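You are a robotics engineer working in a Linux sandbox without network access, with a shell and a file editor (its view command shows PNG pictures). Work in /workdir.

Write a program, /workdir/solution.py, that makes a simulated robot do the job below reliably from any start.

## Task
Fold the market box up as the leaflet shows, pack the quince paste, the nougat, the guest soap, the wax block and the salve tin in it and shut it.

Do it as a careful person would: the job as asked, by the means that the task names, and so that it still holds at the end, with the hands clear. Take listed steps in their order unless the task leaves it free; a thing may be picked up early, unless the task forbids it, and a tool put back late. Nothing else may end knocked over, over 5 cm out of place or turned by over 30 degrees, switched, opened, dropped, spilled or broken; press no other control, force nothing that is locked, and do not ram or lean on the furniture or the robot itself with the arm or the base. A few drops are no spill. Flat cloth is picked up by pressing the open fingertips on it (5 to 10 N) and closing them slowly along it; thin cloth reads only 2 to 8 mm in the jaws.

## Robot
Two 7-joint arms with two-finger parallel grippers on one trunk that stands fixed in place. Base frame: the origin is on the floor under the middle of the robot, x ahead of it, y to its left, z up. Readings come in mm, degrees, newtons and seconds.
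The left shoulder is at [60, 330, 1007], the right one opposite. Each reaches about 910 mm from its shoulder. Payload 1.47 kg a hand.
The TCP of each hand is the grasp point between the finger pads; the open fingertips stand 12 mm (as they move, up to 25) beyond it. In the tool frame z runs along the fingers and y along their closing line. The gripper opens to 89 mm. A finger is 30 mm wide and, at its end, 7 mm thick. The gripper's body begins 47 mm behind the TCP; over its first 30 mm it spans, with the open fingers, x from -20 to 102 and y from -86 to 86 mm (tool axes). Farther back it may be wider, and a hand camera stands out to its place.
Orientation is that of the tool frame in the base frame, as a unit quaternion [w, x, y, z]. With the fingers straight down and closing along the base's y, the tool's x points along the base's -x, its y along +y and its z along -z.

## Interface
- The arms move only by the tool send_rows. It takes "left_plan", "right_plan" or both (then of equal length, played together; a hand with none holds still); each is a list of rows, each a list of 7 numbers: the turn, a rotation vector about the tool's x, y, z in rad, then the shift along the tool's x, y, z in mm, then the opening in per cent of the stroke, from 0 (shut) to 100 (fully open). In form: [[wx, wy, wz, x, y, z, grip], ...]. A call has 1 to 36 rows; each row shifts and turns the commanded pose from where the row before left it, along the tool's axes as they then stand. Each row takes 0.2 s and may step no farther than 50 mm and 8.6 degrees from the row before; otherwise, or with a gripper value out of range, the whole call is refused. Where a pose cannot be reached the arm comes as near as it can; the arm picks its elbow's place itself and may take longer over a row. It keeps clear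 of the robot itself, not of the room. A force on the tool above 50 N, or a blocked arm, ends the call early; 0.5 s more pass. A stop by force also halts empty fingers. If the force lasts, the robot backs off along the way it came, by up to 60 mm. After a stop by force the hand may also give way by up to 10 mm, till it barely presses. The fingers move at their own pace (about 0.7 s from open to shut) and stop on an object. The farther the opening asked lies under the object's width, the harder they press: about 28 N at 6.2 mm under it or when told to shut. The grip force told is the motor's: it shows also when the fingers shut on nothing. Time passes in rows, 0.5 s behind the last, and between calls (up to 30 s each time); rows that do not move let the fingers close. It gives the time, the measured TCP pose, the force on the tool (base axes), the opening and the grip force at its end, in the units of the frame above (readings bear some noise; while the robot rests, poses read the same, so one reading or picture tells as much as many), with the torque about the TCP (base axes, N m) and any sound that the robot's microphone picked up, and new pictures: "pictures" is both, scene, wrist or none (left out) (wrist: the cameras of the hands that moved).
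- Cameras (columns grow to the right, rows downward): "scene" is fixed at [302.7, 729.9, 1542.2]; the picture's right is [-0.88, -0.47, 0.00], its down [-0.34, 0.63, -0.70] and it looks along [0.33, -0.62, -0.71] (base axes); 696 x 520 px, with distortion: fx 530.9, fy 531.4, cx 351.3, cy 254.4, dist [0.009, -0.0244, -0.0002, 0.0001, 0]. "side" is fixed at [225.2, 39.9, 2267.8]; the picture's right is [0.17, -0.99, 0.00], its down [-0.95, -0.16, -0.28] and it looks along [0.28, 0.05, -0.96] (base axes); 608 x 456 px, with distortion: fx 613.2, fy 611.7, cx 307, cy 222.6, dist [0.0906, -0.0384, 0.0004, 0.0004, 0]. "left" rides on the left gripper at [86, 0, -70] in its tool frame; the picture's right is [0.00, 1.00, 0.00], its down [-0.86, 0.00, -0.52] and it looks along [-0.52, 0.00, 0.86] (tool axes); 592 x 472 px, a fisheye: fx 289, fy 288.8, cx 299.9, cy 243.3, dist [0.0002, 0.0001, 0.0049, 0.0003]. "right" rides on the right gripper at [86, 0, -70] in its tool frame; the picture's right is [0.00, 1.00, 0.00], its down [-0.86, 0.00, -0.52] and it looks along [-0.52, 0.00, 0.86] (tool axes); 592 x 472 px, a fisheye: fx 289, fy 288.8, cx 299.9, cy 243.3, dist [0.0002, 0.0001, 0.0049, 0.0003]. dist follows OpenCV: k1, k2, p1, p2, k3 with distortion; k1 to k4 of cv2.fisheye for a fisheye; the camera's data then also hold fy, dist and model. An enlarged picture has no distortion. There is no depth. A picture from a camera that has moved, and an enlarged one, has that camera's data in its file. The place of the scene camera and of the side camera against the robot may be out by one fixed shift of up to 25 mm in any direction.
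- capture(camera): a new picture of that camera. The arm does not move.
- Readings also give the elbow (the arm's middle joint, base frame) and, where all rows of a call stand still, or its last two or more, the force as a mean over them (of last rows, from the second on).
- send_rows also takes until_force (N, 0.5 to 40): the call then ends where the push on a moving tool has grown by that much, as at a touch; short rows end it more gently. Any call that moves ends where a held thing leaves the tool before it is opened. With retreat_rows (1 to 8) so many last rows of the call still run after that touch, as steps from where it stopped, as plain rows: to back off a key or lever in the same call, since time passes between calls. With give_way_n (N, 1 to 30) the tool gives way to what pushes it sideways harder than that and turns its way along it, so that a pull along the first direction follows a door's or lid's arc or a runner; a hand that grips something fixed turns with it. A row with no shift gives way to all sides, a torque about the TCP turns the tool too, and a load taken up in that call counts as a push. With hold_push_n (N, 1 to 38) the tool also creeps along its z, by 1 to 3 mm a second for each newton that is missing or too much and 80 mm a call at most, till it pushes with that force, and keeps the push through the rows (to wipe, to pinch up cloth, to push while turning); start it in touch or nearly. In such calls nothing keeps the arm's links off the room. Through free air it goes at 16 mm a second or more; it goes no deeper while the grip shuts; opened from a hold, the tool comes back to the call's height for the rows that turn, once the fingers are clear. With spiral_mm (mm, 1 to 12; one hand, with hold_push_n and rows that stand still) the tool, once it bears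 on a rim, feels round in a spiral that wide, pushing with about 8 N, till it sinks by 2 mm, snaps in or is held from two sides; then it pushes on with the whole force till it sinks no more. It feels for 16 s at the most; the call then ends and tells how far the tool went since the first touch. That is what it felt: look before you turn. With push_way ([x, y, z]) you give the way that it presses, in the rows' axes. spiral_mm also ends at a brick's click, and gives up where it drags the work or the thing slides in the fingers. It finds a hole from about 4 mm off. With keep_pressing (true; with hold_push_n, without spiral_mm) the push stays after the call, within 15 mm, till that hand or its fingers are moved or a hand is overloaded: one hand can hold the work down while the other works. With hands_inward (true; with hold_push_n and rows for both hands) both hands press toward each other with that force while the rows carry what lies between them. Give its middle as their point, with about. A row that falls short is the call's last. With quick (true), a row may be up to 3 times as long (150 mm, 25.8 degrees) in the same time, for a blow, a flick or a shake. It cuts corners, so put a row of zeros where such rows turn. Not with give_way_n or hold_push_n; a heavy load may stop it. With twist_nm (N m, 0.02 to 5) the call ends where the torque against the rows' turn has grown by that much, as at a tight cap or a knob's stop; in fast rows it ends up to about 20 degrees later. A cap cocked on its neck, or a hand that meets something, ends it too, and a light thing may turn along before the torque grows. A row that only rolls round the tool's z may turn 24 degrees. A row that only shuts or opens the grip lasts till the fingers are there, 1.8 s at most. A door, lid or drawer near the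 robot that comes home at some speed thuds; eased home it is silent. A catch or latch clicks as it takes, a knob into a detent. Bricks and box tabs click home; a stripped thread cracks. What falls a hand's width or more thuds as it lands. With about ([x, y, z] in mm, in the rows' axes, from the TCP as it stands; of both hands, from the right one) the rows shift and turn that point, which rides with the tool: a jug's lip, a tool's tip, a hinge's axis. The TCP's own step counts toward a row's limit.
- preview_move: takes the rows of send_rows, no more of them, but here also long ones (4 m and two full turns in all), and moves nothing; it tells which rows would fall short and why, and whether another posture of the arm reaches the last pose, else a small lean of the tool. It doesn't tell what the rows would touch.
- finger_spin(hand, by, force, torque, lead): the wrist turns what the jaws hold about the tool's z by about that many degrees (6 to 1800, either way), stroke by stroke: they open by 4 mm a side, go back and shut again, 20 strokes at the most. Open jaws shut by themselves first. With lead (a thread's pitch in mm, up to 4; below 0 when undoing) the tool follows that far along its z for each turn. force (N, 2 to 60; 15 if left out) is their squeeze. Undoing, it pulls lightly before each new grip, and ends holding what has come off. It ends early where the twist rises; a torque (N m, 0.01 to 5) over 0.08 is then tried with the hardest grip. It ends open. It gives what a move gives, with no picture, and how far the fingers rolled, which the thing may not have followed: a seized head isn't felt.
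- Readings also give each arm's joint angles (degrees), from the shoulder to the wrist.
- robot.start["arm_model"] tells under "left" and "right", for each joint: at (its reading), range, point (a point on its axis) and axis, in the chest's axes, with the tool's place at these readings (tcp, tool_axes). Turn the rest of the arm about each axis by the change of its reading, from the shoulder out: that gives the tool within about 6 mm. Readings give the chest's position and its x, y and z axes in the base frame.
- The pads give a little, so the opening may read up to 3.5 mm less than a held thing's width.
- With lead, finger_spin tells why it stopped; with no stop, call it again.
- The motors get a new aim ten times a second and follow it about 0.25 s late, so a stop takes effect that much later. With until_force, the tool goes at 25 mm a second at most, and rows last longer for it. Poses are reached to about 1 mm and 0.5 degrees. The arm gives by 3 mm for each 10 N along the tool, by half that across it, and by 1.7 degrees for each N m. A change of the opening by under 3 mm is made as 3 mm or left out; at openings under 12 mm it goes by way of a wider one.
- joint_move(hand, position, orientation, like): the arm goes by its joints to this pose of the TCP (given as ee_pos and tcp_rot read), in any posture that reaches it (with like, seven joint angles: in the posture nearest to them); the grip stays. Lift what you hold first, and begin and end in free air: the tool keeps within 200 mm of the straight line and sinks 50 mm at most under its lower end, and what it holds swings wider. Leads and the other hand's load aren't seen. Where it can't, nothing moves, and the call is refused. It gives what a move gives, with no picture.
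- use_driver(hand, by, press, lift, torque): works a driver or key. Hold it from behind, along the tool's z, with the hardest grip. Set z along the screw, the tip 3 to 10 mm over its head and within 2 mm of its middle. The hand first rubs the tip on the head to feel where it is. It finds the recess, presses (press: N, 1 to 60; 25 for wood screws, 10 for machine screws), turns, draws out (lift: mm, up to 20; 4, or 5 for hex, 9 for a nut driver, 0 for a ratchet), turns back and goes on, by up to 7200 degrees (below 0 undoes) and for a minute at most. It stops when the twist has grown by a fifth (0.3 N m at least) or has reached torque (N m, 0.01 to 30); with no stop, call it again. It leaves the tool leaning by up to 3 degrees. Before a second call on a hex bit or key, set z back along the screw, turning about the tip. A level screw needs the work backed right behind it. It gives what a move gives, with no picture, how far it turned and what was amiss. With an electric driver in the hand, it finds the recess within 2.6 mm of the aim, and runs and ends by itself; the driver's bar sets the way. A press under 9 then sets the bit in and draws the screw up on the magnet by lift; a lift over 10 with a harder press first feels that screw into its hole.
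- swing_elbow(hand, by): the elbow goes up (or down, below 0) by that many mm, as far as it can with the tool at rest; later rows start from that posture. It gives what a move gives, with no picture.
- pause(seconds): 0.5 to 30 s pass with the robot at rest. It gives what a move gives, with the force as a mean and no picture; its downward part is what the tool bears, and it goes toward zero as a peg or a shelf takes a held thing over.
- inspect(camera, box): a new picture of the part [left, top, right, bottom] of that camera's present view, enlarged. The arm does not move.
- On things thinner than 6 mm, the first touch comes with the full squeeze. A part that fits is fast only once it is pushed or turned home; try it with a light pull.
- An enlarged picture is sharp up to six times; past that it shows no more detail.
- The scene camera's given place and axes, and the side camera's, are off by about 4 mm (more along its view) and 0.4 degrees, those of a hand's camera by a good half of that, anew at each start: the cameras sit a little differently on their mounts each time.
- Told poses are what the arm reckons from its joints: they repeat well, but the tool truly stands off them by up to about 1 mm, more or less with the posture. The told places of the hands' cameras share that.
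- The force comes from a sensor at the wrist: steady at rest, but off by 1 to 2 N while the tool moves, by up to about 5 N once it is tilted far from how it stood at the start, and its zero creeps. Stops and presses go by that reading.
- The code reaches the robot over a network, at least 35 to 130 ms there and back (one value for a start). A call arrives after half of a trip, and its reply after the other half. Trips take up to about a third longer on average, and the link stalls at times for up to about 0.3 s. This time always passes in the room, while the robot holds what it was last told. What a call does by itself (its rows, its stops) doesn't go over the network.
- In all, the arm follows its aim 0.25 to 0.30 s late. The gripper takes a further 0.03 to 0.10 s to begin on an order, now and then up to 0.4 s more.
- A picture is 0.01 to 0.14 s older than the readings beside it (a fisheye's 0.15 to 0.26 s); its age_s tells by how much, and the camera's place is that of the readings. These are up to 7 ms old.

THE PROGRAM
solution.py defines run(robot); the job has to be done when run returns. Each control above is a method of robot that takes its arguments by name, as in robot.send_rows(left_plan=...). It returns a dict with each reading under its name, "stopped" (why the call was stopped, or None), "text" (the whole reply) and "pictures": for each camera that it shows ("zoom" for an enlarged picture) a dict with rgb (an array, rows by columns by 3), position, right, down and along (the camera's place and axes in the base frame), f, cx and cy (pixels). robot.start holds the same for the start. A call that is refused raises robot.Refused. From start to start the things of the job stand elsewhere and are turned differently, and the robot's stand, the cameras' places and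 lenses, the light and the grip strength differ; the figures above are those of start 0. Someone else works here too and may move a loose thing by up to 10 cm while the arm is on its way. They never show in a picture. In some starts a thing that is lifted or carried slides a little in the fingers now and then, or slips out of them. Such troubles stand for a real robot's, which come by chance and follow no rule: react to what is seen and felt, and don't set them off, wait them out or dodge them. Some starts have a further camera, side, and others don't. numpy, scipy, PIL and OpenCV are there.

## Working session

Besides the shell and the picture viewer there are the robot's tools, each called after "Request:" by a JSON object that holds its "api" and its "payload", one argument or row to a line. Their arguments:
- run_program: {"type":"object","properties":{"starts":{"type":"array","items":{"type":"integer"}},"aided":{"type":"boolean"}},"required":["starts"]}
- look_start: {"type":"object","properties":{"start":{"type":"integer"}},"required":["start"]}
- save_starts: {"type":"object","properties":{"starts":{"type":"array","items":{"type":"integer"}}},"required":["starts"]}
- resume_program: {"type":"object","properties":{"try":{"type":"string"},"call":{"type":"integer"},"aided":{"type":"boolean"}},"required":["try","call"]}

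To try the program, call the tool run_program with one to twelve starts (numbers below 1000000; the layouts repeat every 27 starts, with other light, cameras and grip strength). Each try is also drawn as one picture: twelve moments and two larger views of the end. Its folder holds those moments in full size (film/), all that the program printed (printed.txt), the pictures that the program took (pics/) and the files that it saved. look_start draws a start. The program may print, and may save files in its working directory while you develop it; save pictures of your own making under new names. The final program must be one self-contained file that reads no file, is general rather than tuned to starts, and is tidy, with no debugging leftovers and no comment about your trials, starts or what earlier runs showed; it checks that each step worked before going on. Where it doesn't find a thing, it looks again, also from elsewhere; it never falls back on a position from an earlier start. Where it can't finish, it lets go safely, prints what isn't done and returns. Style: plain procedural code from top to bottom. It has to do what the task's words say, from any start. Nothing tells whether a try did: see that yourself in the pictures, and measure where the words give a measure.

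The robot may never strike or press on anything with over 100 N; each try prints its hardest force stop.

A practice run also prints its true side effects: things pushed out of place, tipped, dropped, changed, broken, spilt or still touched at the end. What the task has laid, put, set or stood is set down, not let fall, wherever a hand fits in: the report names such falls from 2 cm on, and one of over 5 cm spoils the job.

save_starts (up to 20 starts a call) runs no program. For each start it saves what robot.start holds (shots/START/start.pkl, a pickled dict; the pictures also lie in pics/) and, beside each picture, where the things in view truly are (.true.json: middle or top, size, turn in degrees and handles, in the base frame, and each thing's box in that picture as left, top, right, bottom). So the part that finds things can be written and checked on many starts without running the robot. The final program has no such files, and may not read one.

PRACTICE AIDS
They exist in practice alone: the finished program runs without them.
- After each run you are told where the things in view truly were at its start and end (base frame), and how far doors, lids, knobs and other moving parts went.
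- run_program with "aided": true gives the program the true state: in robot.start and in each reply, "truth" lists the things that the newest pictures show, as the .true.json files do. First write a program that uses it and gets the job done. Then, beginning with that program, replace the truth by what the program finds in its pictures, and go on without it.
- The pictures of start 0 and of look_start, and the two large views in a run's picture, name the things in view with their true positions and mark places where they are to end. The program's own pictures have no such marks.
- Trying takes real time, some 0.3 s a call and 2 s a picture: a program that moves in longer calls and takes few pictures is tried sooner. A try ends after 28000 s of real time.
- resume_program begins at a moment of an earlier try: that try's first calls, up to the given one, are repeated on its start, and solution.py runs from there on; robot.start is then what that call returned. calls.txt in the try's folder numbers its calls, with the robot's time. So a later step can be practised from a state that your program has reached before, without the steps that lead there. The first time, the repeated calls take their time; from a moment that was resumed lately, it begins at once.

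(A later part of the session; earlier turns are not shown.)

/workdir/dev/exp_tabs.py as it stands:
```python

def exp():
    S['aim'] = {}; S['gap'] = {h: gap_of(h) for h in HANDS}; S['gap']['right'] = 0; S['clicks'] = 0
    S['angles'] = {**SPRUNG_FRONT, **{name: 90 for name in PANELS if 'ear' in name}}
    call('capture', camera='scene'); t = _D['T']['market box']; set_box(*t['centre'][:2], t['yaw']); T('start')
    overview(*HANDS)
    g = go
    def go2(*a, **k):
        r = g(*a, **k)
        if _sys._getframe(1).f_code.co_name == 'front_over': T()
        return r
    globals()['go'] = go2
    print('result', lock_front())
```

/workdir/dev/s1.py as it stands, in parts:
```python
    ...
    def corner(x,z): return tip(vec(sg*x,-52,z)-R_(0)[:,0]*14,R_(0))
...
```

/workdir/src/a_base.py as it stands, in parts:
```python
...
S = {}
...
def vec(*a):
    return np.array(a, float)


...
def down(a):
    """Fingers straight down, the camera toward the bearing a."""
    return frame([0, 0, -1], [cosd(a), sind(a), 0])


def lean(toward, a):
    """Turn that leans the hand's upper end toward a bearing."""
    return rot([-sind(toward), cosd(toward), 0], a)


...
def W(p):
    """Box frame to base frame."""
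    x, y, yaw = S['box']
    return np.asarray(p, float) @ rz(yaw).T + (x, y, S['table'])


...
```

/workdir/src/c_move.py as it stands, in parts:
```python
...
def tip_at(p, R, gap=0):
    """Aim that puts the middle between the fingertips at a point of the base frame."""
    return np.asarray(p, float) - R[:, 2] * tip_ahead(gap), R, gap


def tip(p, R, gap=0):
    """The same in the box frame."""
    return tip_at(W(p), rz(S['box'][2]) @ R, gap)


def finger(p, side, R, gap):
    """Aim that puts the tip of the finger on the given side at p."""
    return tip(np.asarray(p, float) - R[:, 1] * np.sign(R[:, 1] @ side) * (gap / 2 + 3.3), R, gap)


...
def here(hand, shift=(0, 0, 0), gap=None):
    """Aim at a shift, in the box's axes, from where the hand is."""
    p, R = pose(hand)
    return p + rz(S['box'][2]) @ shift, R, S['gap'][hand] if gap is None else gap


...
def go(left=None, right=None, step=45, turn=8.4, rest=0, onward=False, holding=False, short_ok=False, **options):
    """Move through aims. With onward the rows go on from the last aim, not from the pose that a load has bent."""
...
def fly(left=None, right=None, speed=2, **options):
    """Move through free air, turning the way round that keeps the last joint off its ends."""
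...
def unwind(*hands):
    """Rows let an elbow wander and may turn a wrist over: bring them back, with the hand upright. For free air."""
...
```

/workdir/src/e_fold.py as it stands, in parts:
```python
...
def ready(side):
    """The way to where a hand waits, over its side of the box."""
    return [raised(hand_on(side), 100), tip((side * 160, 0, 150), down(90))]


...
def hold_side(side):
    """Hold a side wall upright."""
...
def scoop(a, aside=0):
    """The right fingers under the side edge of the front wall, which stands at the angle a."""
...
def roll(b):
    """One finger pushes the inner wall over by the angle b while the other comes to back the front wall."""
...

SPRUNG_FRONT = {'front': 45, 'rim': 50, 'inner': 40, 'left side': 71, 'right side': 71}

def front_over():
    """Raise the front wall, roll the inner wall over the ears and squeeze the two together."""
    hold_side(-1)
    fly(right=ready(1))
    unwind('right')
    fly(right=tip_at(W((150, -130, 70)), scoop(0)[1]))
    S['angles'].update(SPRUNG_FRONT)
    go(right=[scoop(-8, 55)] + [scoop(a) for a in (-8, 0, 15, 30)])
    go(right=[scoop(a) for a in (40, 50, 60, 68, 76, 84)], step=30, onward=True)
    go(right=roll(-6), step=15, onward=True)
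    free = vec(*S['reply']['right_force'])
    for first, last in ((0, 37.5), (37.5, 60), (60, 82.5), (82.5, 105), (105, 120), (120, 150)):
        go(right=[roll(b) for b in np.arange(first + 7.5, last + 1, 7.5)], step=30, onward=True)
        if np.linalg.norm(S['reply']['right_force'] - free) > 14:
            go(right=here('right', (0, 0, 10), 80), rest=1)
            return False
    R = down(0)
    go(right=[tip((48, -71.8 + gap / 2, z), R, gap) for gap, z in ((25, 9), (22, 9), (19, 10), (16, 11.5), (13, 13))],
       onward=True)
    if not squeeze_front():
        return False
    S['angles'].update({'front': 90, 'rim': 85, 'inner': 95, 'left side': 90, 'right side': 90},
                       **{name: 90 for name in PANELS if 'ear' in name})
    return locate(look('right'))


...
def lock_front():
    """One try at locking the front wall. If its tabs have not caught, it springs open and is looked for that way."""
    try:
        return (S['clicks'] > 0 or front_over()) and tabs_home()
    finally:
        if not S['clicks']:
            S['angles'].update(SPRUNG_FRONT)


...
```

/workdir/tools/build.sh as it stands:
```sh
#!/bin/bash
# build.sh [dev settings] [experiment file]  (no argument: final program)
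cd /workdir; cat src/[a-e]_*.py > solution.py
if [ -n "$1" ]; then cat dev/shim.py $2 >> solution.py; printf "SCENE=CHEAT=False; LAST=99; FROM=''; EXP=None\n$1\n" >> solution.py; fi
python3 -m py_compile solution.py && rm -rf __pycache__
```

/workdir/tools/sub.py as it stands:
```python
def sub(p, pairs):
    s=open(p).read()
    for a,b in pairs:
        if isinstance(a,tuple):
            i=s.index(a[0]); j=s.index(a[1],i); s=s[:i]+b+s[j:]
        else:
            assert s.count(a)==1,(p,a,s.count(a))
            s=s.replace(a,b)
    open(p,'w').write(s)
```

Request:
{"api": "resume_program", "payload": {
  "try": "076_start199",
  "call": 155,
  "aided": true
}}

```text
start 199: the program ran to its end; ended at 289 s after 32 calls; force stops 0; side effects: none; picture: runs/080_start199/film.png
truly, at the start (base frame, mm): market box middle [639.0, -112.0, 741.0], turned -3.0 degrees; quince paste middle [496.0, -286.0, 750.0], turned -117.0 degrees; market box inside top [640.0, -110.0, 742.0], turned -3.0 degrees; nougat middle [603.0, -422.0, 750.0], turned 12.0 degrees; guest soap middle [598.0, -340.0, 750.0], turned -175.0 degrees; wax block middle [639.0, 272.0, 750.0], turned -41.0 degrees; salve tin middle [524.0, 319.0, 750.0], turned 171.0 degrees; market box left lid wing middle [550.0, 85.0, 741.0], turned to 0.0 degrees (shut 90.0, open 0.0); market box left back ear middle [534.0, -10.0, 741.0], turned to 0.0 degrees (shut 90.0, open 0.0); market box lid flap middle [656.0, 162.0, 741.0], turned to 0.0 degrees (shut 90.0, open 0.0); market box lid middle [651.0, 75.0, 741.0], turned to 0.0 degrees (shut 90.0, open 0.0); market box left front ear middle [522.0, -202.0, 741.0], turned to -0.0 degrees (shut 90.0, open 0.0); market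 box inner wall middle [630.0, -263.0, 741.0], turned to -0.0 degrees (shut 90.0, open 0.0); market box back wall middle [645.0, -16.0, 741.0], turned to -0.0 degrees (shut 90.0, open 0.0); market box left side middle [528.0, -105.0, 741.0], turned to -0.0 degrees (shut 90.0, open 0.0); market box wall top middle [632.0, -236.0, 741.0], turned to -0.0 degrees (shut 90.0, open 0.0)
truly, at the end (base frame, mm): market box middle [481.0, 40.0, 741.0], turned -100.0 degrees; quince paste middle [527.0, -501.0, 750.0], turned 155.0 degrees; market box inside top [482.0, 40.0, 743.0], turned -100.0 degrees; nougat middle [603.0, -422.0, 750.0], turned 12.0 degrees; guest soap middle [598.0, -340.0, 750.0], turned -175.0 degrees; wax block middle [639.0, 272.0, 750.0], turned -41.0 degrees; salve tin middle [524.0, 319.0, 750.0], turned 171.0 degrees; market box left front ear middle [424.0, 117.0, 774.0], turned to 87.6 degrees (shut 90.0, open 0.0); market box left side middle [497.0, 132.0, 766.0], turned to 73.3 degrees (shut 90.0, open 0.0); market box inner wall middle [404.0, 54.0, 797.0], turned to 54.9 degrees (shut 90.0, open 0.0); market box left back ear middle [561.0, 94.0, 773.0], turned to 87.3 degrees (shut 90.0, open 0.0); market box front wall middle [396.0, 55.0, 761.0], turned to 51.6 degrees (shut 90.0, open 0.0); market box right side middle [464.0, -52.0, 766.0], turned to 73.6 degrees (shut 90.0, open 0.0); market box right back ear middle [535.0, -37.0, 773.0], turned to 91.8 degrees (shut 90.0, open 0.0); market box right front ear middle [401.0, -12.0, 774.0], turned to 87.1 degrees (shut 90.0, open 0.0); market box right lid wing middle [651.0, -93.0, 742.0], turned to 1.2 degrees (shut 90.0, open 0.0)
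truly, parts that move: market box left lid wing turns from 90 (shut) to 0 (open) degrees: 0 at the start, 0 to 1.4 on the way, 1.4 at the end; market box left back ear turns from 90 (shut) to 0 (open) degrees: 0 at the start, 0 to 87.6 on the way, 87.3 at the end; market box lid flap turns from 90 (shut) to 0 (open) degrees: 0 at the start, 0 to 0 on the way, 0 at the end; market box lid turns from 90 (shut) to 0 (open) degrees: 0 at the start, 0 to 0 on the way, 0 at the end; market box left front ear turns from 90 (shut) to 0 (open) degrees: -0 at the start, -0 to 89.8 on the way, 87.6 at the end; market box inner wall turns from 90 (shut) to 0 (open) degrees: -0 at the start, -0 to 109.3 on the way, 54.9 at the end; market box back wall turns from 90 (shut) to 0 (open) degrees: -0 at the start, -1.2 to 0.3 on the way, -0.1 at the end; market box left side turns from 90 (shut) to 0 (open) degrees: -0 at the start, -0 to 91.8 on the way, 73.3 at the end
The box is folded, packed and shut.
wall 131 sim 289
```

```bash
cd /workdir && grep "^   T\|result\|heard\|fit\|Stuck" $(ls -d runs/*_start199 | tail -1)/log.txt | sed 's/ [lr][bf]e=[0-9]*//g; s/| L F.*R F/F/; s/ M\[.*\]//' | cut -c1-130
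```

```text
   T start box at (0,0,0.0) tilt0 inner=58 ls=77 rim=84 front=90 rs=77 F[0,-1,0] g0.0
   fit @overview L0 0.59 [482.6, 21.1, -89.0] z739.3 moved [0.6, 0.1, -0.0] err(-0.1,0.6,-0.0) tilt0/90 inner=58/40 ls=77/71 rim=8
   fit @overview L0 0.59 [482.6, 21.1, -89.0] z739.3 moved [0.6, 0.1, -0.0] err(-0.1,0.6,-0.0) tilt0/90 inner=58/40 ls=77/71 rim=8
   T  box at (1,-2,0.0) tilt0 inner=58 ls=89 rim=48 front=50 rs=77 F[0,0,1] g0.0
   T  box at (1,-2,0.0) tilt0 inner=58 ls=89 front=52 rs=76 F[1,0,0] g0.0
   T  box at (1,-2,0.0) tilt0 inner=58 ls=89 front=52 rs=76 F[0,0,1] g76.5
   T  box at (1,-2,0.0) tilt0 inner=58 ls=89 front=52 rs=76 F[0,0,0] g76.5
   T  box at (1,-2,0.0) tilt0 inner=58 ls=90 rim=48 front=51 rs=92 F[2,0,1] g61.4
   T  box at (0,-3,-1.0) tilt0 inner=58 ls=90 rim=48 front=49 rs=75 F[2,0,0] g73.9
   T  box at (-14,-5,-6.0) tilt1 inner=57 ls=92 front=61 rs=78 F[17,-8,4] g54.7
   T  box at (-7,-12,-8.0) tilt4 inner=54 ls=92 front=61 rs=80 F[8,-2,-2] g80.6
result False
```

```bash
cd /workdir && python3 - <<'E'
import sys; sys.path.insert(0,'tools')
from sub import sub
sub('src/e_fold.py', [
(("SPRUNG_FRONT = {", "    R = down(0)\n    go(right=[tip((48, -71.8"), '''def raise_front():
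    """Raise the front wall with the right fingers. Gives the angle from which the inner wall has to be rolled."""
    def straddle(y, z, tilt, gap):
        return finger((50, y, z), (0, -1, 0), lean(-90, tilt) @ down(0), gap)

    if S['angles'].get('inner', 0) > 40:
        fly(right=straddle(-122, 90, 33, 76))
        go(right=[straddle(-122, 26, 33, 76), straddle(-96, 24, 33, 70), straddle(-78, 28, 33, 56)], step=15)
        return 105
    fly(right=tip_at(W((150, -130, 70)), scoop(0)[1]))
    S['angles'].update(front=48, rim=45, inner=25)
    go(right=[scoop(-8, 55)] + [scoop(a) for a in (-8, 0, 15, 30)])
    go(right=[scoop(a) for a in (40, 50, 60, 68, 76, 84)], step=30, onward=True)
    go(right=roll(-6), step=15, onward=True)
    return 0


def front_over():
    """Raise the front wall, roll the inner wall over the ears and squeeze the two together."""
    hold_side(-1)
    fly(right=ready(1))
    unwind('right')
    start = raise_front()
    free = vec(*S['reply']['right_force'])
    for first, last in ((0, 37.5), (37.5, 60), (60, 82.5), (82.5, 105), (105, 120), (120, 150)):
        if first < start:
            continue
        go(right=[roll(b) for b in np.arange(first + 7.5, last + 1, 7.5)], step=30, onward=True)
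        if np.linalg.norm(S['reply']['right_force'] - free) > 14:
            go(right=here('right', (0, 0, 10), 80), rest=1)
            return False
    S['angles'].update(inner=58)
'''),
('''        if not S['clicks']:
            S['angles'].update(SPRUNG_FRONT)
''', '''        if not S['clicks'] and S['angles'].get('inner', 0) > 80:
            S['angles'].update({'front': 48, 'rim': 50, 'inner': 58, 'right side': 73})
'''),
])
s=open('dev/exp_tabs.py').read().replace("**SPRUNG_FRONT","'front': 48, 'rim': 50, 'inner': 58, 'right side': 73, 'left side': 70").replace("== 'front_over'","in ('front_over', 'raise_front')")
open('dev/exp_tabs.py','w').write(s)
E
tools/build.sh "SCENE=False; LAST=4; FROM='077_start199'; EXP=(4, exp)" dev/exp_tabs.py
```

```text
(no output)
```

Request:
{"api": "resume_program", "payload": {
  "try": "076_start199",
  "call": 155,
  "aided": true
}}

```text
start 199: the program ran to its end; ended at 279 s after 22 calls; force stops 0; side effects: none; picture: runs/081_start199/film.png
truly, at the start (base frame, mm): market box middle [639.0, -112.0, 741.0], turned -3.0 degrees; quince paste middle [496.0, -286.0, 750.0], turned -117.0 degrees; market box inside top [640.0, -110.0, 742.0], turned -3.0 degrees; nougat middle [603.0, -422.0, 750.0], turned 12.0 degrees; guest soap middle [598.0, -340.0, 750.0], turned -175.0 degrees; wax block middle [639.0, 272.0, 750.0], turned -41.0 degrees; salve tin middle [524.0, 319.0, 750.0], turned 171.0 degrees; market box left lid wing middle [550.0, 85.0, 741.0], turned to 0.0 degrees (shut 90.0, open 0.0); market box left back ear middle [534.0, -10.0, 741.0], turned to 0.0 degrees (shut 90.0, open 0.0); market box lid flap middle [656.0, 162.0, 741.0], turned to 0.0 degrees (shut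 90.0, open 0.0); market box lid middle [651.0, 75.0, 741.0], turned to 0.0 degrees (shut 90.0, open 0.0); market box left front ear middle [522.0, -202.0, 741.0], turned to -0.0 degrees (shut 90.0, open 0.0); market box inner wall middle [630.0, -263.0, 741.0], turned to -0.0 degrees (shut 90.0, open 0.0); market box back wall middle [645.0, -16.0, 741.0], turned to -0.0 degrees (shut 90.0, open 0.0); market box left side middle [528.0, -105.0, 741.0], turned to -0.0 degrees (shut 90.0, open 0.0); market box wall top middle [632.0, -236.0, 741.0], turned to -0.0 degrees (shut 90.0, open 0.0)
truly, at the end (base frame, mm): market box middle [489.0, 15.0, 741.0], turned -89.0 degrees; quince paste middle [527.0, -501.0, 750.0], turned 155.0 degrees; market box inside top [491.0, 15.0, 743.0], turned -89.0 degrees; nougat middle [603.0, -422.0, 750.0], turned 12.0 degrees; guest soap middle [598.0, -340.0, 750.0], turned -175.0 degrees; wax block middle [639.0, 272.0, 750.0], turned -41.0 degrees; salve tin middle [524.0, 319.0, 750.0], turned 171.0 degrees; market box left side middle [487.0, 109.0, 765.0], turned to 71.7 degrees (shut 90.0, open 0.0); market box left front ear middle [419.0, 80.0, 774.0], turned to 87.4 degrees (shut 90.0, open 0.0); market box right side middle [491.0, -79.0, 765.0], turned to 71.3 degrees (shut 90.0, open 0.0); market box left back ear middle [557.0, 84.0, 774.0], turned to 87.5 degrees (shut 90.0, open 0.0); market box right front ear middle [421.0, -53.0, 774.0], turned to 87.9 degrees (shut 90.0, open 0.0); market box inner wall middle [406.0, 14.0, 801.0], turned to 63.6 degrees (shut 90.0, open 0.0); market box right back ear middle [557.0, -52.0, 774.0], turned to 92.0 degrees (shut 90.0, open 0.0); market box wall top middle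 [387.0, 13.0, 784.0], turned to 29.4 degrees (shut 90.0, open 0.0); market box front wall middle [403.0, 14.0, 761.0], turned to 51.6 degrees (shut 90.0, open 0.0)
truly, parts that move: market box left lid wing turns from 90 (shut) to 0 (open) degrees: 0 at the start, 0 to 1.4 on the way, 1.4 at the end; market box left back ear turns from 90 (shut) to 0 (open) degrees: 0 at the start, 0 to 87.5 on the way, 87.5 at the end; market box lid flap turns from 90 (shut) to 0 (open) degrees: 0 at the start, 0 to 0 on the way, 0 at the end; market box lid turns from 90 (shut) to 0 (open) degrees: 0 at the start, 0 to 0 on the way, 0 at the end; market box left front ear turns from 90 (shut) to 0 (open) degrees: -0 at the start, -0 to 89.4 on the way, 87.4 at the end; market box inner wall turns from 90 (shut) to 0 (open) degrees: -0 at the start, -0 to 91.2 on the way, 63.6 at the end; market box back wall turns from 90 (shut) to 0 (open) degrees: -0 at the start, -1.9 to 0.4 on the way, -0.2 at the end; market box left side turns from 90 (shut) to 0 (open) degrees: -0 at the start, -0 to 91.6 on the way, 71.7 at the end
The box is folded, packed and shut.
wall 102 sim 279
```

```bash
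cd /workdir && cat > tools/lt.sh <<'E'
grep "^   T\|result\|heard\|fit\|Stuck\|reach" $(ls -d /workdir/runs/* | tail -1)/log.txt | sed 's/ [lr][bf]e=[0-9/]*//g; s/| L F.*R F/F/; s/ M\[.*\]//; s/\[[0-9.]*, [-0-9.]*, [-0-9.]*\] z7[0-9.]*//' | cut -c1-${1:-130}
E
bash tools/lt.sh
```

```text
   T start box at (0,0,0.0) tilt0 inner=58 ls=77 rim=84 front=90 rs=77 F[0,-1,0] g0.0
   fit @overview L0 0.69  moved [-0.1, -0.3, 0.0] err(0.3,-0.1,0.0) tilt0 ls=77/70 rim=84/50 front=90/48 rs=77/73
   T  box at (-0,3,1.0) tilt0 inner=56 ls=90 rim=41 front=69 rs=75 F[1,-4,-1] g58.9
   T  box at (4,0,2.0) tilt2 inner=91 ls=92 rim=7 front=80 rs=79 F[-4,2,0] g57.6
   T  box at (2,0,-0.0) tilt3 inner=91 ls=90 rim=14 front=80 rs=85 F[0,-2,13] g51.8
   T  box at (1,0,-0.0) tilt2 inner=64 ls=90 rim=29 front=60 rs=72 F[0,-1,0] g80.0
result False
```

```bash
cd /workdir && python3 - <<'E'
import sys; sys.path.insert(0,'tools')
from sub import sub
sub('src/e_fold.py', [
(("    def straddle(y, z, tilt, gap):", "    fly(right=tip_at(W((150, -130"), '''    if S['angles'].get('inner', 0) > 40:
        R = lean(-50, 28) @ down(40)
        way = [finger(p, (0, -1, 0), R, 86) for p in ((96, -124, 90), (96, -124, 27), (97, -86, 30), (89, -75, 32))]
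        fly(right=way[0])
        go(right=way[1:], step=15)
        return 82.5
'''),
('''    """Raise the front wall with the right fingers. Gives the angle from which the inner wall has to be rolled."""
''', '''    """Raise the front wall with the right fingers. Gives the angle from which the inner wall has to be rolled.

    If the inner wall is creased over already, one finger reaches over it while the other closes the corner.
    """
'''),
])
E
tools/build.sh "SCENE=False; LAST=4; FROM='077_start199'; EXP=(4, exp)" dev/exp_tabs.py
```

```text
(no output)
```

Request:
{"api": "resume_program", "payload": {
  "try": "076_start199",
  "call": 155,
  "aided": true
}}

```text
start 199: the program ran to its end; ended at 277 s after 22 calls; force stops 0; side effects: none; picture: runs/082_start199/film.png
truly, at the start (base frame, mm): market box middle [639.0, -112.0, 741.0], turned -3.0 degrees; quince paste middle [496.0, -286.0, 750.0], turned -117.0 degrees; market box inside top [640.0, -110.0, 742.0], turned -3.0 degrees; nougat middle [603.0, -422.0, 750.0], turned 12.0 degrees; guest soap middle [598.0, -340.0, 750.0], turned -175.0 degrees; wax block middle [639.0, 272.0, 750.0], turned -41.0 degrees; salve tin middle [524.0, 319.0, 750.0], turned 171.0 degrees; market box left lid wing middle [550.0, 85.0, 741.0], turned to 0.0 degrees (shut 90.0, open 0.0); market box left back ear middle [534.0, -10.0, 741.0], turned to 0.0 degrees (shut 90.0, open 0.0); market box lid flap middle [656.0, 162.0, 741.0], turned to 0.0 degrees (shut 90.0, open 0.0); market box lid middle [651.0, 75.0, 741.0], turned to 0.0 degrees (shut 90.0, open 0.0); market box left front ear middle [522.0, -202.0, 741.0], turned to -0.0 degrees (shut 90.0, open 0.0); market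 box inner wall middle [630.0, -263.0, 741.0], turned to -0.0 degrees (shut 90.0, open 0.0); market box back wall middle [645.0, -16.0, 741.0], turned to -0.0 degrees (shut 90.0, open 0.0); market box left side middle [528.0, -105.0, 741.0], turned to -0.0 degrees (shut 90.0, open 0.0); market box wall top middle [632.0, -236.0, 741.0], turned to -0.0 degrees (shut 90.0, open 0.0)
truly, at the end (base frame, mm): market box middle [486.0, 14.0, 741.0], turned -88.0 degrees; quince paste middle [527.0, -501.0, 750.0], turned 155.0 degrees; market box inside top [488.0, 14.0, 743.0], turned -88.0 degrees; nougat middle [603.0, -422.0, 750.0], turned 12.0 degrees; guest soap middle [598.0, -340.0, 750.0], turned -175.0 degrees; wax block middle [639.0, 272.0, 750.0], turned -41.0 degrees; salve tin middle [524.0, 319.0, 750.0], turned 171.0 degrees; market box left side middle [483.0, 108.0, 765.0], turned to 71.8 degrees (shut 90.0, open 0.0); market box left front ear middle [415.0, 78.0, 774.0], turned to 87.4 degrees (shut 90.0, open 0.0); market box right side middle [490.0, -80.0, 765.0], turned to 71.3 degrees (shut 90.0, open 0.0); market box left back ear middle [553.0, 85.0, 774.0], turned to 87.5 degrees (shut 90.0, open 0.0); market box right front ear middle [420.0, -55.0, 774.0], turned to 88.1 degrees (shut 90.0, open 0.0); market box right back ear middle [555.0, -51.0, 774.0], turned to 91.9 degrees (shut 90.0, open 0.0); market box inner wall middle [408.0, 11.0, 798.0], turned to 54.8 degrees (shut 90.0, open 0.0); market box wall top middle [385.0, 11.0, 784.0], turned to 45.9 degrees (shut 90.0, open 0.0); market box front wall middle [400.0, 11.0, 761.0], turned to 52.1 degrees (shut 90.0, open 0.0)
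truly, parts that move: market box left lid wing turns from 90 (shut) to 0 (open) degrees: 0 at the start, 0 to 1.4 on the way, 1.4 at the end; market box left back ear turns from 90 (shut) to 0 (open) degrees: 0 at the start, 0 to 87.5 on the way, 87.5 at the end; market box lid flap turns from 90 (shut) to 0 (open) degrees: 0 at the start, 0 to 0 on the way, 0 at the end; market box lid turns from 90 (shut) to 0 (open) degrees: 0 at the start, 0 to 0 on the way, 0 at the end; market box left front ear turns from 90 (shut) to 0 (open) degrees: -0 at the start, -0 to 128.4 on the way, 87.4 at the end; market box inner wall turns from 90 (shut) to 0 (open) degrees: -0 at the start, -0 to 57.7 on the way, 54.8 at the end; market box back wall turns from 90 (shut) to 0 (open) degrees: -0 at the start, -0.3 to 0.4 on the way, -0 at the end; market box left side turns from 90 (shut) to 0 (open) degrees: -0 at the start, -0 to 90.5 on the way, 71.8 at the end
The box is folded, packed and shut.
wall 92 sim 277
```

```bash
cd /workdir && bash tools/lt.sh
```

```text
   T start box at (0,0,0.0) tilt0 inner=58 ls=77 rim=84 front=90 rs=77 F[0,-1,0] g0.0
   fit @overview L0 0.68  moved [-0.1, 0.1, 0.0] err(-0.1,-0.1,0.0) tilt0 ls=77/70 rim=84/50 front=90/48 rs=77/73
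   T  box at (-2,1,-0.0) tilt0 inner=54 ls=90 rim=44 front=74 rs=76 F[4,-2,0] g87.0
   T  box at (-6,1,-0.0) tilt0 inner=53 ls=90 rim=42 front=91 rs=85 F[8,-4,12] g53.8
   T  box at (-5,2,1.0) tilt0 inner=55 ls=90 rim=42 front=91 rs=88 F[3,-4,22] g49.9
   T  box at (1,-1,-0.0) tilt0 inner=55 ls=90 rim=46 front=69 rs=78 F[0,-1,0] g80.3
result False
```

```bash
cd /workdir && ls && wc -l src/*.py && cat tools/build.sh && cat src/e_fold.py
```

```text
bak
dev
pics
runs
shots
solution.py
src
start0
tools
view
  195 src/a_base.py
  429 src/b_see.py
  280 src/c_move.py
  544 src/d_goods.py
  477 src/e_fold.py
 1925 total
#!/bin/bash
# build.sh [dev settings] [experiment file]  (no argument: final program)
cd /workdir; cat src/[a-e]_*.py > solution.py
if [ -n "$1" ]; then cat dev/shim.py $2 >> solution.py; printf "SCENE=CHEAT=False; LAST=99; FROM=''; EXP=None\n$1\n" >> solution.py; fi
python3 -m py_compile solution.py && rm -rf __pycache__


# ---------------------------------------------------------------- folding the tray

def hand_on(side):
    return HANDS[side > 0]


def overhang(x=0):
    """The box frame's y at which the table ends, for the box frame's x."""
    p = W((x, 0, 0))
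    return edge_x(p[1]) - p[0]


def ready(side):
    """The way to where a hand waits, over its side of the box."""
    return [raised(hand_on(side), 100), tip((side * 160, 0, 150), down(90))]


def hold_base(side):
    hand = hand_on(side)
    R = lean(90 - 90 * side, 15) @ down(90 - 90 * side)
    fly(**{hand: [raised(hand, 90), tip((25 * side, 25, 80), R)], other(hand): ready(-side)})
    unwind(other(hand))
    go(**{hand: tip((25 * side, 25, tip_drop(R) + 4.8), R)})
    press_down(hand, 20)


def side_up(side):
    """Get under a side wall where it overhangs, and bend it well over so that it stays up."""
    hand, out = hand_on(side), 90 - 90 * side
    hold_base(-side)
    entry = min(-52, overhang(side * 135) - 19)

    def R(a):
        return lean(out, np.interp(a, [60, 150], [35, 5])) @ down(np.interp(a, [40, 110], [180 - out, 90]))

    def under(x, z):
        return tip(vec(side * x, entry, z) - R(0)[:, 0] * 14, R(0))

    def arc(a):
        along, normal = vec(side * cosd(a), 0, sind(a)), vec(side * sind(a), 0, -cosd(a))
        return touch(vec(side * 86.3, np.interp(a, [50, 110], [entry, 5]), 1) + 36 * along + normal, normal, R(a))

    fly(**{hand: under(175, 80)})
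    go(**{hand: [under(150, -14), under(128, -14), under(126, -2), under(121, 10)]
          + [arc(a) for a in (*range(40, 144, 12), 144)]}, step=30, rest=1)
    go(**{hand: [arc(a) for a in (124, 104, 110)] + [tip((side * 115, 0, 80), R(150))]}, onward=True)
    return bent(look(hand), hand + ' side', 70, 15)


def pinch_wall(hand, p, R, thickness, lean_out=0):
    """Grip a wall from above; its top may lean out along the box's x."""
    go(**{hand: [tip(np.add(p, (lean_out, 0, z)), R, 45) for z in (55, 15)] + [tip(p, R, 32)]}, step=25)
    go(**{hand: tip(p, R)}, rest=2)
    if abs(gap_of(hand) - thickness) > 1.5:
        raise Stuck('a wall of the box is not in the grip')


def hold_side(side):
    """Hold a side wall upright."""
    hand = hand_on(side)
    if not holds(hand):
        fly(**{hand: [raised(hand, 72), tip((side * 92, 25, 75), down(90), 45)]})
        pinch_wall(hand, (side * 86.3, 25, 14), down(90), 2.3, side * 6)
    S['angles'][hand + ' side'] = 90


def ear_in(side, end):
    """Sweep an ear round with one finger and pinch it against its side wall."""
    hand, R = hand_on(side), down(90)

    def sweep(x, y, z=11):
        return finger((side * x, end * y, z), (-side, 0, 0), R, 62)

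    def pinch(gap, z=14, y=36):
        return tip((side * (87.5 - gap / 2), end * y, z), R, gap)

    hold_side(-side)
    let_go(hand)
    fly(**{hand: sweep(128, 104, 75)})
    go(**{hand: [sweep(128, 104, 25), sweep(109, 106, 24), sweep(100, 108), sweep(66, 100)]}, step=35)
    go(**{hand: [sweep(53, 80), sweep(50, 55)] + [pinch(gap) for gap in (36, 26, 18, 12)]}, rest=1, onward=True)
    go(**{hand: [pinch(26), pinch(26, y=-12), pinch(26, 70, -12)]})
    return bent(look(hand), hand + (' back ear' if end > 0 else ' front ear'), 88, 20)


def fold_sides():
    for side in (-1, 1):
        persist('a side wall does not stay up', side_up, side)


def fold_ears():
    for side in (-1, 1):
        for end in (-1, 1):
            persist('an ear does not stay in', ear_in, side, end)


def flank_on(p, along, R, side, depth):
    """Where the fingertip is when the side of the shut fingers bears on a card's edge at p, depth from their end."""
    normal = unit(np.cross(R[:, 2], along))
    normal *= np.sign(normal @ side)
    d = R.T @ normal
    return p - normal - R @ (15.5 * np.tanh(4 * d[0]), 10 * np.tanh(2 * d[1]), -depth)


def scoop(a, aside=0):
    """The right fingers under the side edge of the front wall, which stands at the angle a."""
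    late = np.interp(a, [45, 84], [0, 1])
    R = lean(-20 * late, 48 - 10 * late) @ down(70 * late)
    along = vec(0, -cosd(a), sind(a))
    p = vec(83 + aside, -70.7, .9) + np.interp(a, [10, 55, 80], [58, 85, 98]) * along
    return tip(flank_on(p, along, R, vec(0, sind(a), cosd(a)), 34), R)


def roll(b):
    """One finger pushes the inner wall over by the angle b while the other comes to back the front wall."""
    skew = np.interp(b, [0, 40, 60, 68, 75, 90, 145], [20, 2, 12, 15, 30, 55, 90])
    across_jaws, normal = vec(cosd(skew), -sind(skew), 0), vec(0, cosd(b), -sind(b))
    spare = np.interp(b, [0, 38, 60, 68, 75, 90, 100, 110, 140], [30, 20, -2, -1, 5, 4, -1, -2, 0])
    r, rim = np.interp(b, [100, 150], [36, 46]), min(b, 90)
    p = vec(np.interp(b, [40, 70, 95, 145], [42, 34, 34, 52]),
            -70.7 + 5.7 * sind(rim) + r * sind(b), 51.3 + 5.7 * cosd(rim) + r * cosd(b))
    tilt = 20
    for _ in range(3):
        R = lean(-skew, tilt) @ down(90 - skew)
        d = R.T @ normal
        pusher = p - normal * (.9 + 11.5 * abs(d[0]) + 3.3 * abs(d[1]) + 4 * (np.hypot(d[0], d[2]) - d[2]))
        to_corner = vec(86.3, -71.3, 0) - pusher
        span = to_corner @ across_jaws + spare
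        if b > 60:
            span -= max(0, to_corner @ (sind(skew), cosd(skew), 0) - 15.5) * cosd(skew) / sind(skew)
        tilt = np.clip(np.degrees(np.arctan2(pusher[2] - 34, span)), 0, 35)
    return finger(pusher, -across_jaws, R, np.clip(span / cosd(tilt) - 3.3, 8, 88))


def squeeze_front():
    """Squeeze the doubled front wall and draw its tabs down to their slots. Gives whether it had closed up."""
    def at(z, gap):
        return tip((48, -67.8, z), down(0), gap)

    go(right=at(15, 0), rest=2, onward=True)
    thickness = gap_of('right')
    go(right=at(7, 0), step=3, rest=1, onward=True)
    go(right=at(7, 13), rest=2, onward=True)
    go(right=[at(11, 30), at(11, 30), at(90, 30)], onward=True)
    return 6 < thickness < 10.5


def raise_front():
    """Raise the front wall with the right fingers. Gives the angle from which the inner wall has to be rolled.

    If the inner wall is creased over already, one finger reaches over it while the other closes the corner.
    """
    if S['angles'].get('inner', 0) > 40:
        R = lean(-50, 28) @ down(40)
        way = [finger(p, (0, -1, 0), R, 86) for p in ((96, -124, 90), (96, -124, 27), (97, -86, 30), (89, -75, 32))]
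        fly(right=way[0])
        go(right=way[1:], step=15)
        return 82.5
    fly(right=tip_at(W((150, -130, 70)), scoop(0)[1]))
    S['angles'].update(front=48, rim=45, inner=25)
    go(right=[scoop(-8, 55)] + [scoop(a) for a in (-8, 0, 15, 30)])
    go(right=[scoop(a) for a in (40, 50, 60, 68, 76, 84)], step=30, onward=True)
    go(right=roll(-6), step=15, onward=True)
    return 0


def front_over():
    """Raise the front wall, roll the inner wall over the ears and squeeze the two together."""
    hold_side(-1)
    fly(right=ready(1))
    unwind('right')
    start = raise_front()
    free = vec(*S['reply']['right_force'])
    for first, last in ((0, 37.5), (37.5, 60), (60, 82.5), (82.5, 105), (105, 120), (120, 150)):
        if first < start:
            continue
        go(right=[roll(b) for b in np.arange(first + 7.5, last + 1, 7.5)], step=30, onward=True)
        if np.linalg.norm(S['reply']['right_force'] - free) > 14:
            go(right=here('right', (0, 0, 10), 80), rest=1)
            return False
    S['angles'].update(inner=58)
    R = down(0)
    go(right=[tip((48, -71.8 + gap / 2, z), R, gap) for gap, z in ((25, 9), (22, 9), (19, 10), (16, 11.5), (13, 13))],
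       onward=True)
    if not squeeze_front():
        return False
    S['angles'].update({'front': 90, 'rim': 85, 'inner': 95, 'left side': 90, 'right side': 90},
                       **{name: 90 for name in PANELS if 'ear' in name})
    return locate(look('right'))


def tabs_home():
    """Press on the front wall's rim till the inner wall's two tabs have clicked into their slots."""
    R = lean(-45, 12) @ down(0)
    hold_side(-1)
    for again in (False, True, True):
        if again:
            fly(right=tip((48, -66, 80), down(0), 34))
            go(right=tip((48, -66, 15), down(0), 34), step=25)
            squeeze_front()
        fly(right=tip((40, -68, 80), R))
        go(right=tip((30, -68, 62), R), rest=1)
        go(right=tip((30, -68, 44), R), step=4, until_force=15)
        go(right=tip((50, -75, 90), R))
        if S['clicks'] > 1:
            break
    return locate(look('right')) and S['clicks'] > 0


def lock_front():
    """One try at locking the front wall. If its tabs have not caught, it springs open and is looked for that way."""
    try:
        return (S['clicks'] > 0 or front_over()) and tabs_home()
    finally:
        if not S['clicks'] and S['angles'].get('inner', 0) > 80:
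            S['angles'].update({'front': 48, 'rim': 50, 'inner': 58, 'right side': 73})


def fold_front():
    S['clicks'] = 0
    persist("the inner wall's tabs do not click home", lock_front)


# ---------------------------------------------------------------- folding the lid

def lid_edge(a, aside=0):
    """The right fingers under the edge of the lid's wing, with the back wall at the angle a."""
    R, along = lean(0, 42) @ down(180), vec(0, cosd(a), sind(a))
    p = flank_on(vec(125 + aside, 70.7, .9) + 125 * along, along, R, vec(0, -sind(a), cosd(a)), 22)
    return tip(p + R[:, 2] * max(0, 2.5 + tip_drop(R) - p[2]) / R[2, 2], R)


def fork(a, bend, gap, x=54):
    """The right fingers round the flap from the side, with the back wall at the angle a."""
    along = vec(0, cosd(a + bend), sind(a + bend))
    return tip(vec(x, 70.7 + 183 * cosd(a), .9 + 183 * sind(a)) + 22 * along, frame((-1, 0, 0), along), gap)


TRAY_GRIP = vec(-86.3, 0, 24), down(-90)


def hold_tray():
    """Hold the tray by its left wall, with the right hand waiting beside the lid."""
    grip, R = TRAY_GRIP
    if not holds('left'):
        fly(left=tip(grip + (0, 0, 55), R, 45), right=[raised('right', 120), tip_at(W((180, 190, 70)), lid_edge(0)[1])])
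        if not locate(look(*HANDS)):
            raise Stuck('the tray is not where it was folded')
        pinch_wall('left', grip, R, 2.3)


def slide_tray(*box):
    set_box(*box)
    go(left=tip(*TRAY_GRIP), step=15)


def back_up():
    """Tip the tray to get under the lid, and raise the lid with the back wall."""
    hold_tray()
    grip, R = TRAY_GRIP
    pivot = vec(0, max(-70.7, overhang()), 0)
    tipped = rot((1, 0, 0), np.degrees(44 / (195 - pivot[1])))
    go(left=tip(pivot + tipped @ (grip - pivot), tipped @ R), turn=4)
    go(right=[lid_edge(14, 40), lid_edge(14)], step=30)
    go(left=tip(grip - (0, 0, 1), R), turn=4)
    go(right=[lid_edge(a) for a in range(20, 98, 11)], step=30)
    go(right=[lid_edge(a) for a in (80, 65, 50, 35, 25)], step=35)
    go(right=here('right', (45, 0, 30)))
    views = from_above('right')
    return bent(views, 'back', 31, 10) and locate(views, 'back')


def fold_back():
    let_go('left')
    persist('the back wall does not stay up', back_up)


def flap_in():
    """Take the flap between the right fingers and twist it over."""
    hold_tray()
    x, y, yaw = S['box']
    slide_tray(min(x, max(490, edge_x(y) - 32)), y, yaw)
    rest = S['angles']['back']
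    fly(right=[tip_at(W((170, 190, 150)), lid_edge(0)[1]), fork(rest, 0, 50, 150)])
    go(right=[fork(rest, 0, 50), fork(34, 0, 20), fork(38, 0, 5)], rest=2)
    go(right=[fork(38, bend, 5) for bend in range(8, 100, 8)], short_ok=True)
    go(right=[fork(34, 70, 20), fork(rest, 50, 40), fork(rest, 50, 40, 150)])
    go(right=tip_at(W((170, 190, 150)), lid_edge(0)[1]))
    slide_tray(work_x(y), y, yaw)
    return bent(from_above('right'), 'flap', 45, 20)


def fold_flap():
    persist("the lid's flap does not stay in", flap_in)
    let_go('left')


def on_lid(a, side, deeper=0):
    """Two spread fingers, leaning to the given side, on the lid at the angle a."""
    R = lean(90 - 90 * side, 24) @ down(90 - 90 * side)
    return finger((side * 22, 70.7 + 145 * cosd(a), 2 + 145 * sind(a) + tip_drop(R) - deeper), (0, 1, 0), R, 54)


def tray_down(side):
    """The tray tips up while the lid is held flat: press it back onto the table."""
    hand, R = hand_on(side), lean(90 - 90 * side, 18) @ down(90 - 90 * side)
    way = [raised(hand, 110), tip((side * 15, 30, 110), R)]
    for a in (40, 30, 20, 10, 3):
        along, normal = vec(0, -cosd(a), sind(a)), vec(0, sind(a), cosd(a))
        way.append(touch(vec(side * 15, 70.7, .9) + 65 * along + normal, normal, R))
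    go(**{hand: way})


def lay_wing(side):
    """With a fingertip under a wing, the other hand presses the lid flat; the wing is then laid over onto it."""
    hand, helper, out = hand_on(side), hand_on(-side), 90 - 90 * side

    def R(a):
        return lean(out, np.interp(a, [60, 150], [40, 14])) @ down(np.interp(a, [50, 120], [180 - out, 90]))

    def arc(a):
        along, normal = vec(side * cosd(a), 0, sind(a)), vec(side * sind(a), 0, -cosd(a))
        return touch(vec(side * 82, 195, 1) + 33 * along + normal, normal, R(a))

    fly(**{hand: [raised(hand, 130), tip((side * 170, 195, 130), R(0)), tip((side * 160, 195, 45), R(0))],
           helper: [raised(helper, 130), on_lid(55, -side)]})
    go(**{hand: [tip((side * x, 195, z), R(0)) for x, z in ((152, 27), (136, 19), (120, 14.5), (108, 12.5))]})
    go(**{helper: [on_lid(a, -side) for a in (40, 33, 26, 20, 14, 9, 5, 2, 0)]}, step=20, rest=1)
    go(**{helper: on_lid(0, -side, 7)}, step=2, rest=1, onward=True)
    go(**{hand: [arc(50), arc(62), arc(74)]}, step=3)
    go(**{hand: [arc(a) for a in range(86, 171, 12)]}, step=30, onward=True)
    go(**{hand: here(hand, (0, 0, -20))}, step=4, until_force=15)
    go(**{hand: [arc(a) for a in (160, 140, 120, 100)] + [tip((side * 120, 195, 90), R(150))]})


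def wing_in(side):
    """One try at a wing. Even if it is broken off, the tray is set back on the table."""
    hand, helper = hand_on(side), hand_on(-side)
    try:
        lay_wing(side)
    except Stuck as trouble:
        print('A try was broken off: %s.' % trouble)
        go(**{hand: [here(hand, (side * 45, 0, z)) for z in (15, 70)]}, short_ok=True)
    go(**{helper: [raised(helper, 80), tip_at(W((-side * 170, 150, 140)), on_lid(0, -side)[1])]})
    tray_down(side)
    S['angles'].update({'back': 29, hand + ' wing': 92})
    return bent(overview(*HANDS), hand + ' wing', 92, 27)


def fold_wings():
    for side in (1, -1):
        persist('a wing of the lid does not stay in', wing_in, side)


# ---------------------------------------------------------------- moving and shutting the box

def carry_box(poses):
    """Slide the box by its front wall through the poses that still lie ahead of it."""
    R, p = down(0), vec(0, -67.8, 24.5)
    for _ in range(2):
        fly(right=[raised('right', 120), tip(p + (0, 0, 55), R, 45)], left=parked('left'))
        if locate(look('right')):
            break
        overview(*HANDS)
    pinch_wall('right', p, R, 8.1)
    corners = np.array([S['box'], *[q for q in poses[:-1] if q[2] > S['box'][2]], poses[-1]])
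    way = []
    for q in np.vstack(track(corners, 6)[:, 1:]):
        set_box(*q)
        way.append(tip(p, R))
    go(right=way, step=30, turn=6)
    go(right=tip(p, R, 30), rest=1)
    go(right=tip(p + (0, 0, 65), R, 30))
    if not locate(look('right')):
        overview(*HANDS)
    return np.abs((S['box'] - poses[-1]) * (1, 1, 2)).max() < 20


def set_for_packing():
    y = S['box'][1]
    persist('the box could not be slid back onto the table', carry_box, [(edge_x(y) + 85, y, -90)])


def behind(y, z, tilt):
    """The left fingertips at (y, z) behind the lid."""
    return finger((0, y, z), (0, -1, 1), lean(90, tilt) @ down(0), 0)


def on_top(a, back=90):
    """The left fingertips on the middle of the lid, which is open by the angle a."""
    normal, s = vec(0, sind(a), cosd(a)), 66 + a / 12
    p = vec(0, 70.7 + 50.4 * cosd(back) - s * cosd(a), .9 + 50.4 * sind(back) + s * sind(a))
    return touch(p + .9 * normal, normal, lean(90, np.interp(a, [20, 90], [44, 52])) @ down(0))


def flank(y, z, tilt):
    """The narrow side of the right fingers facing the box's front at (y, z)."""
    R = lean(-90, tilt) @ down(-90)
    return tip(vec(0, y, z) + R[:, 0] * 15.5, R, 40)


def lid_down():
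    """Push the back wall up and the lid over, while the right fingers steady the box and then steer the flap in."""
    fly(right=[raised('right', 90), flank(-95, 90, 35)], left=[raised('left', 190), behind(290, 190, 60)])
    go(right=[flank(-85, 40, 35), flank(-68, 40, 35)], left=[behind(270, 75, 60), behind(210, 62, 60)])
    go(left=[behind(73.7 + 160 * cosd(a), 160 * sind(a), np.interp(a, [30, 88], [60, 52])) for a in range(30, 89, 8)]
       + [on_top(90)])
    go(left=[on_top(a) for a in (80, 70, 60, 50)] + [on_top(40, 89), on_top(30, 87), on_top(22, 86)])
    go(right=[flank(-80, 38, 35), flank(-100, 38, 35), flank(-110, 75, 8)])
    S['angles'].update(back=90, lid=66)
    locate(look('right'), 'lid', 'flap')
    go(right=[flank(-88, 75, 8), flank(-82, 68, 8), flank(-70, 61, 6), flank(-58, 58, 4)], step=10)
    go(left=[on_top(a, 86) for a in (17, 12, 9)],
       right=[flank(-58, 57, 4), flank(-58, 56, 4), flank(-60, 56, 4)], step=5)
    go(right=[flank(-75, 58, 10), flank(-110, 80, 20)])
    go(left=[on_top(4, 87), on_top(1, 89), on_top(-1.5)], step=5)
    go(left=[here('left', (0, 5, 25)), here('left', (0, 60, 80))])
    S['angles'].update(back=89, flap=87)
    return bent(look(*HANDS), 'lid', 92, 7)


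def shut_lid():
    """One try at shutting the lid. A lid that has not caught springs back, and is looked for that way."""
    try:
        return lid_down()
    finally:
        S['angles'].update(back=46, lid=32, flap=50)


def shut_box():
    y = S['box'][1]
    poses = [(edge_x(y) + 75, y, -70), (edge_x(0) + 90, 0, -35), (edge_x(-20) + 115, -20, 0)]
    persist('the box could not be turned for shutting', carry_box, poses)
    persist('the lid does not stay shut', shut_lid)


# ---------------------------------------------------------------- the job

STEPS = [('finding the things', survey),
         ("bringing the blank to the table's edge", bring_blank),
         ('folding up the side walls', fold_sides),
         ('folding in the ears', fold_ears),
         ('folding and locking the front wall', fold_front),
         ('folding up the back wall', fold_back),
         ("folding the lid's flap", fold_flap),
         ("folding the lid's wings", fold_wings),
         ('setting the box back on the table', set_for_packing),
         ('packing the goods', pack_goods),
         ('shutting the box', shut_box)]


def withdraw():
    """Let go of everything and lift the hands clear."""
    for hand in HANDS:
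        try:
            put_down(hand)
            fly(**{hand: parked(hand)}, speed=1)
        except (Stuck, S['robot'].Refused) as trouble:
            print('The %s hand could not be lifted clear: %s' % (hand, trouble))


def run(robot):
    S.clear()
    S.update({'robot': robot, 'reply': dict(robot.start), 'aim': {}, 'angles': {}, 'table': 740., 'table doubt': 15,
              'gap': {hand: robot.start[hand + '_finger_gap'] for hand in HANDS},
              'mount': {hand: np.zeros(6) for hand in HANDS}, 'box': np.zeros(3), 'clicks': 0})
    for i, (_, step) in enumerate(STEPS):
        try:
            step()
        except Exception as trouble:
            print('Stopped: %s. Not done: %s.' % (trouble, ', '.join(what for what, _ in STEPS[i:])))
            break
    else:
        print('The box is folded, packed and shut.')
    withdraw()
```

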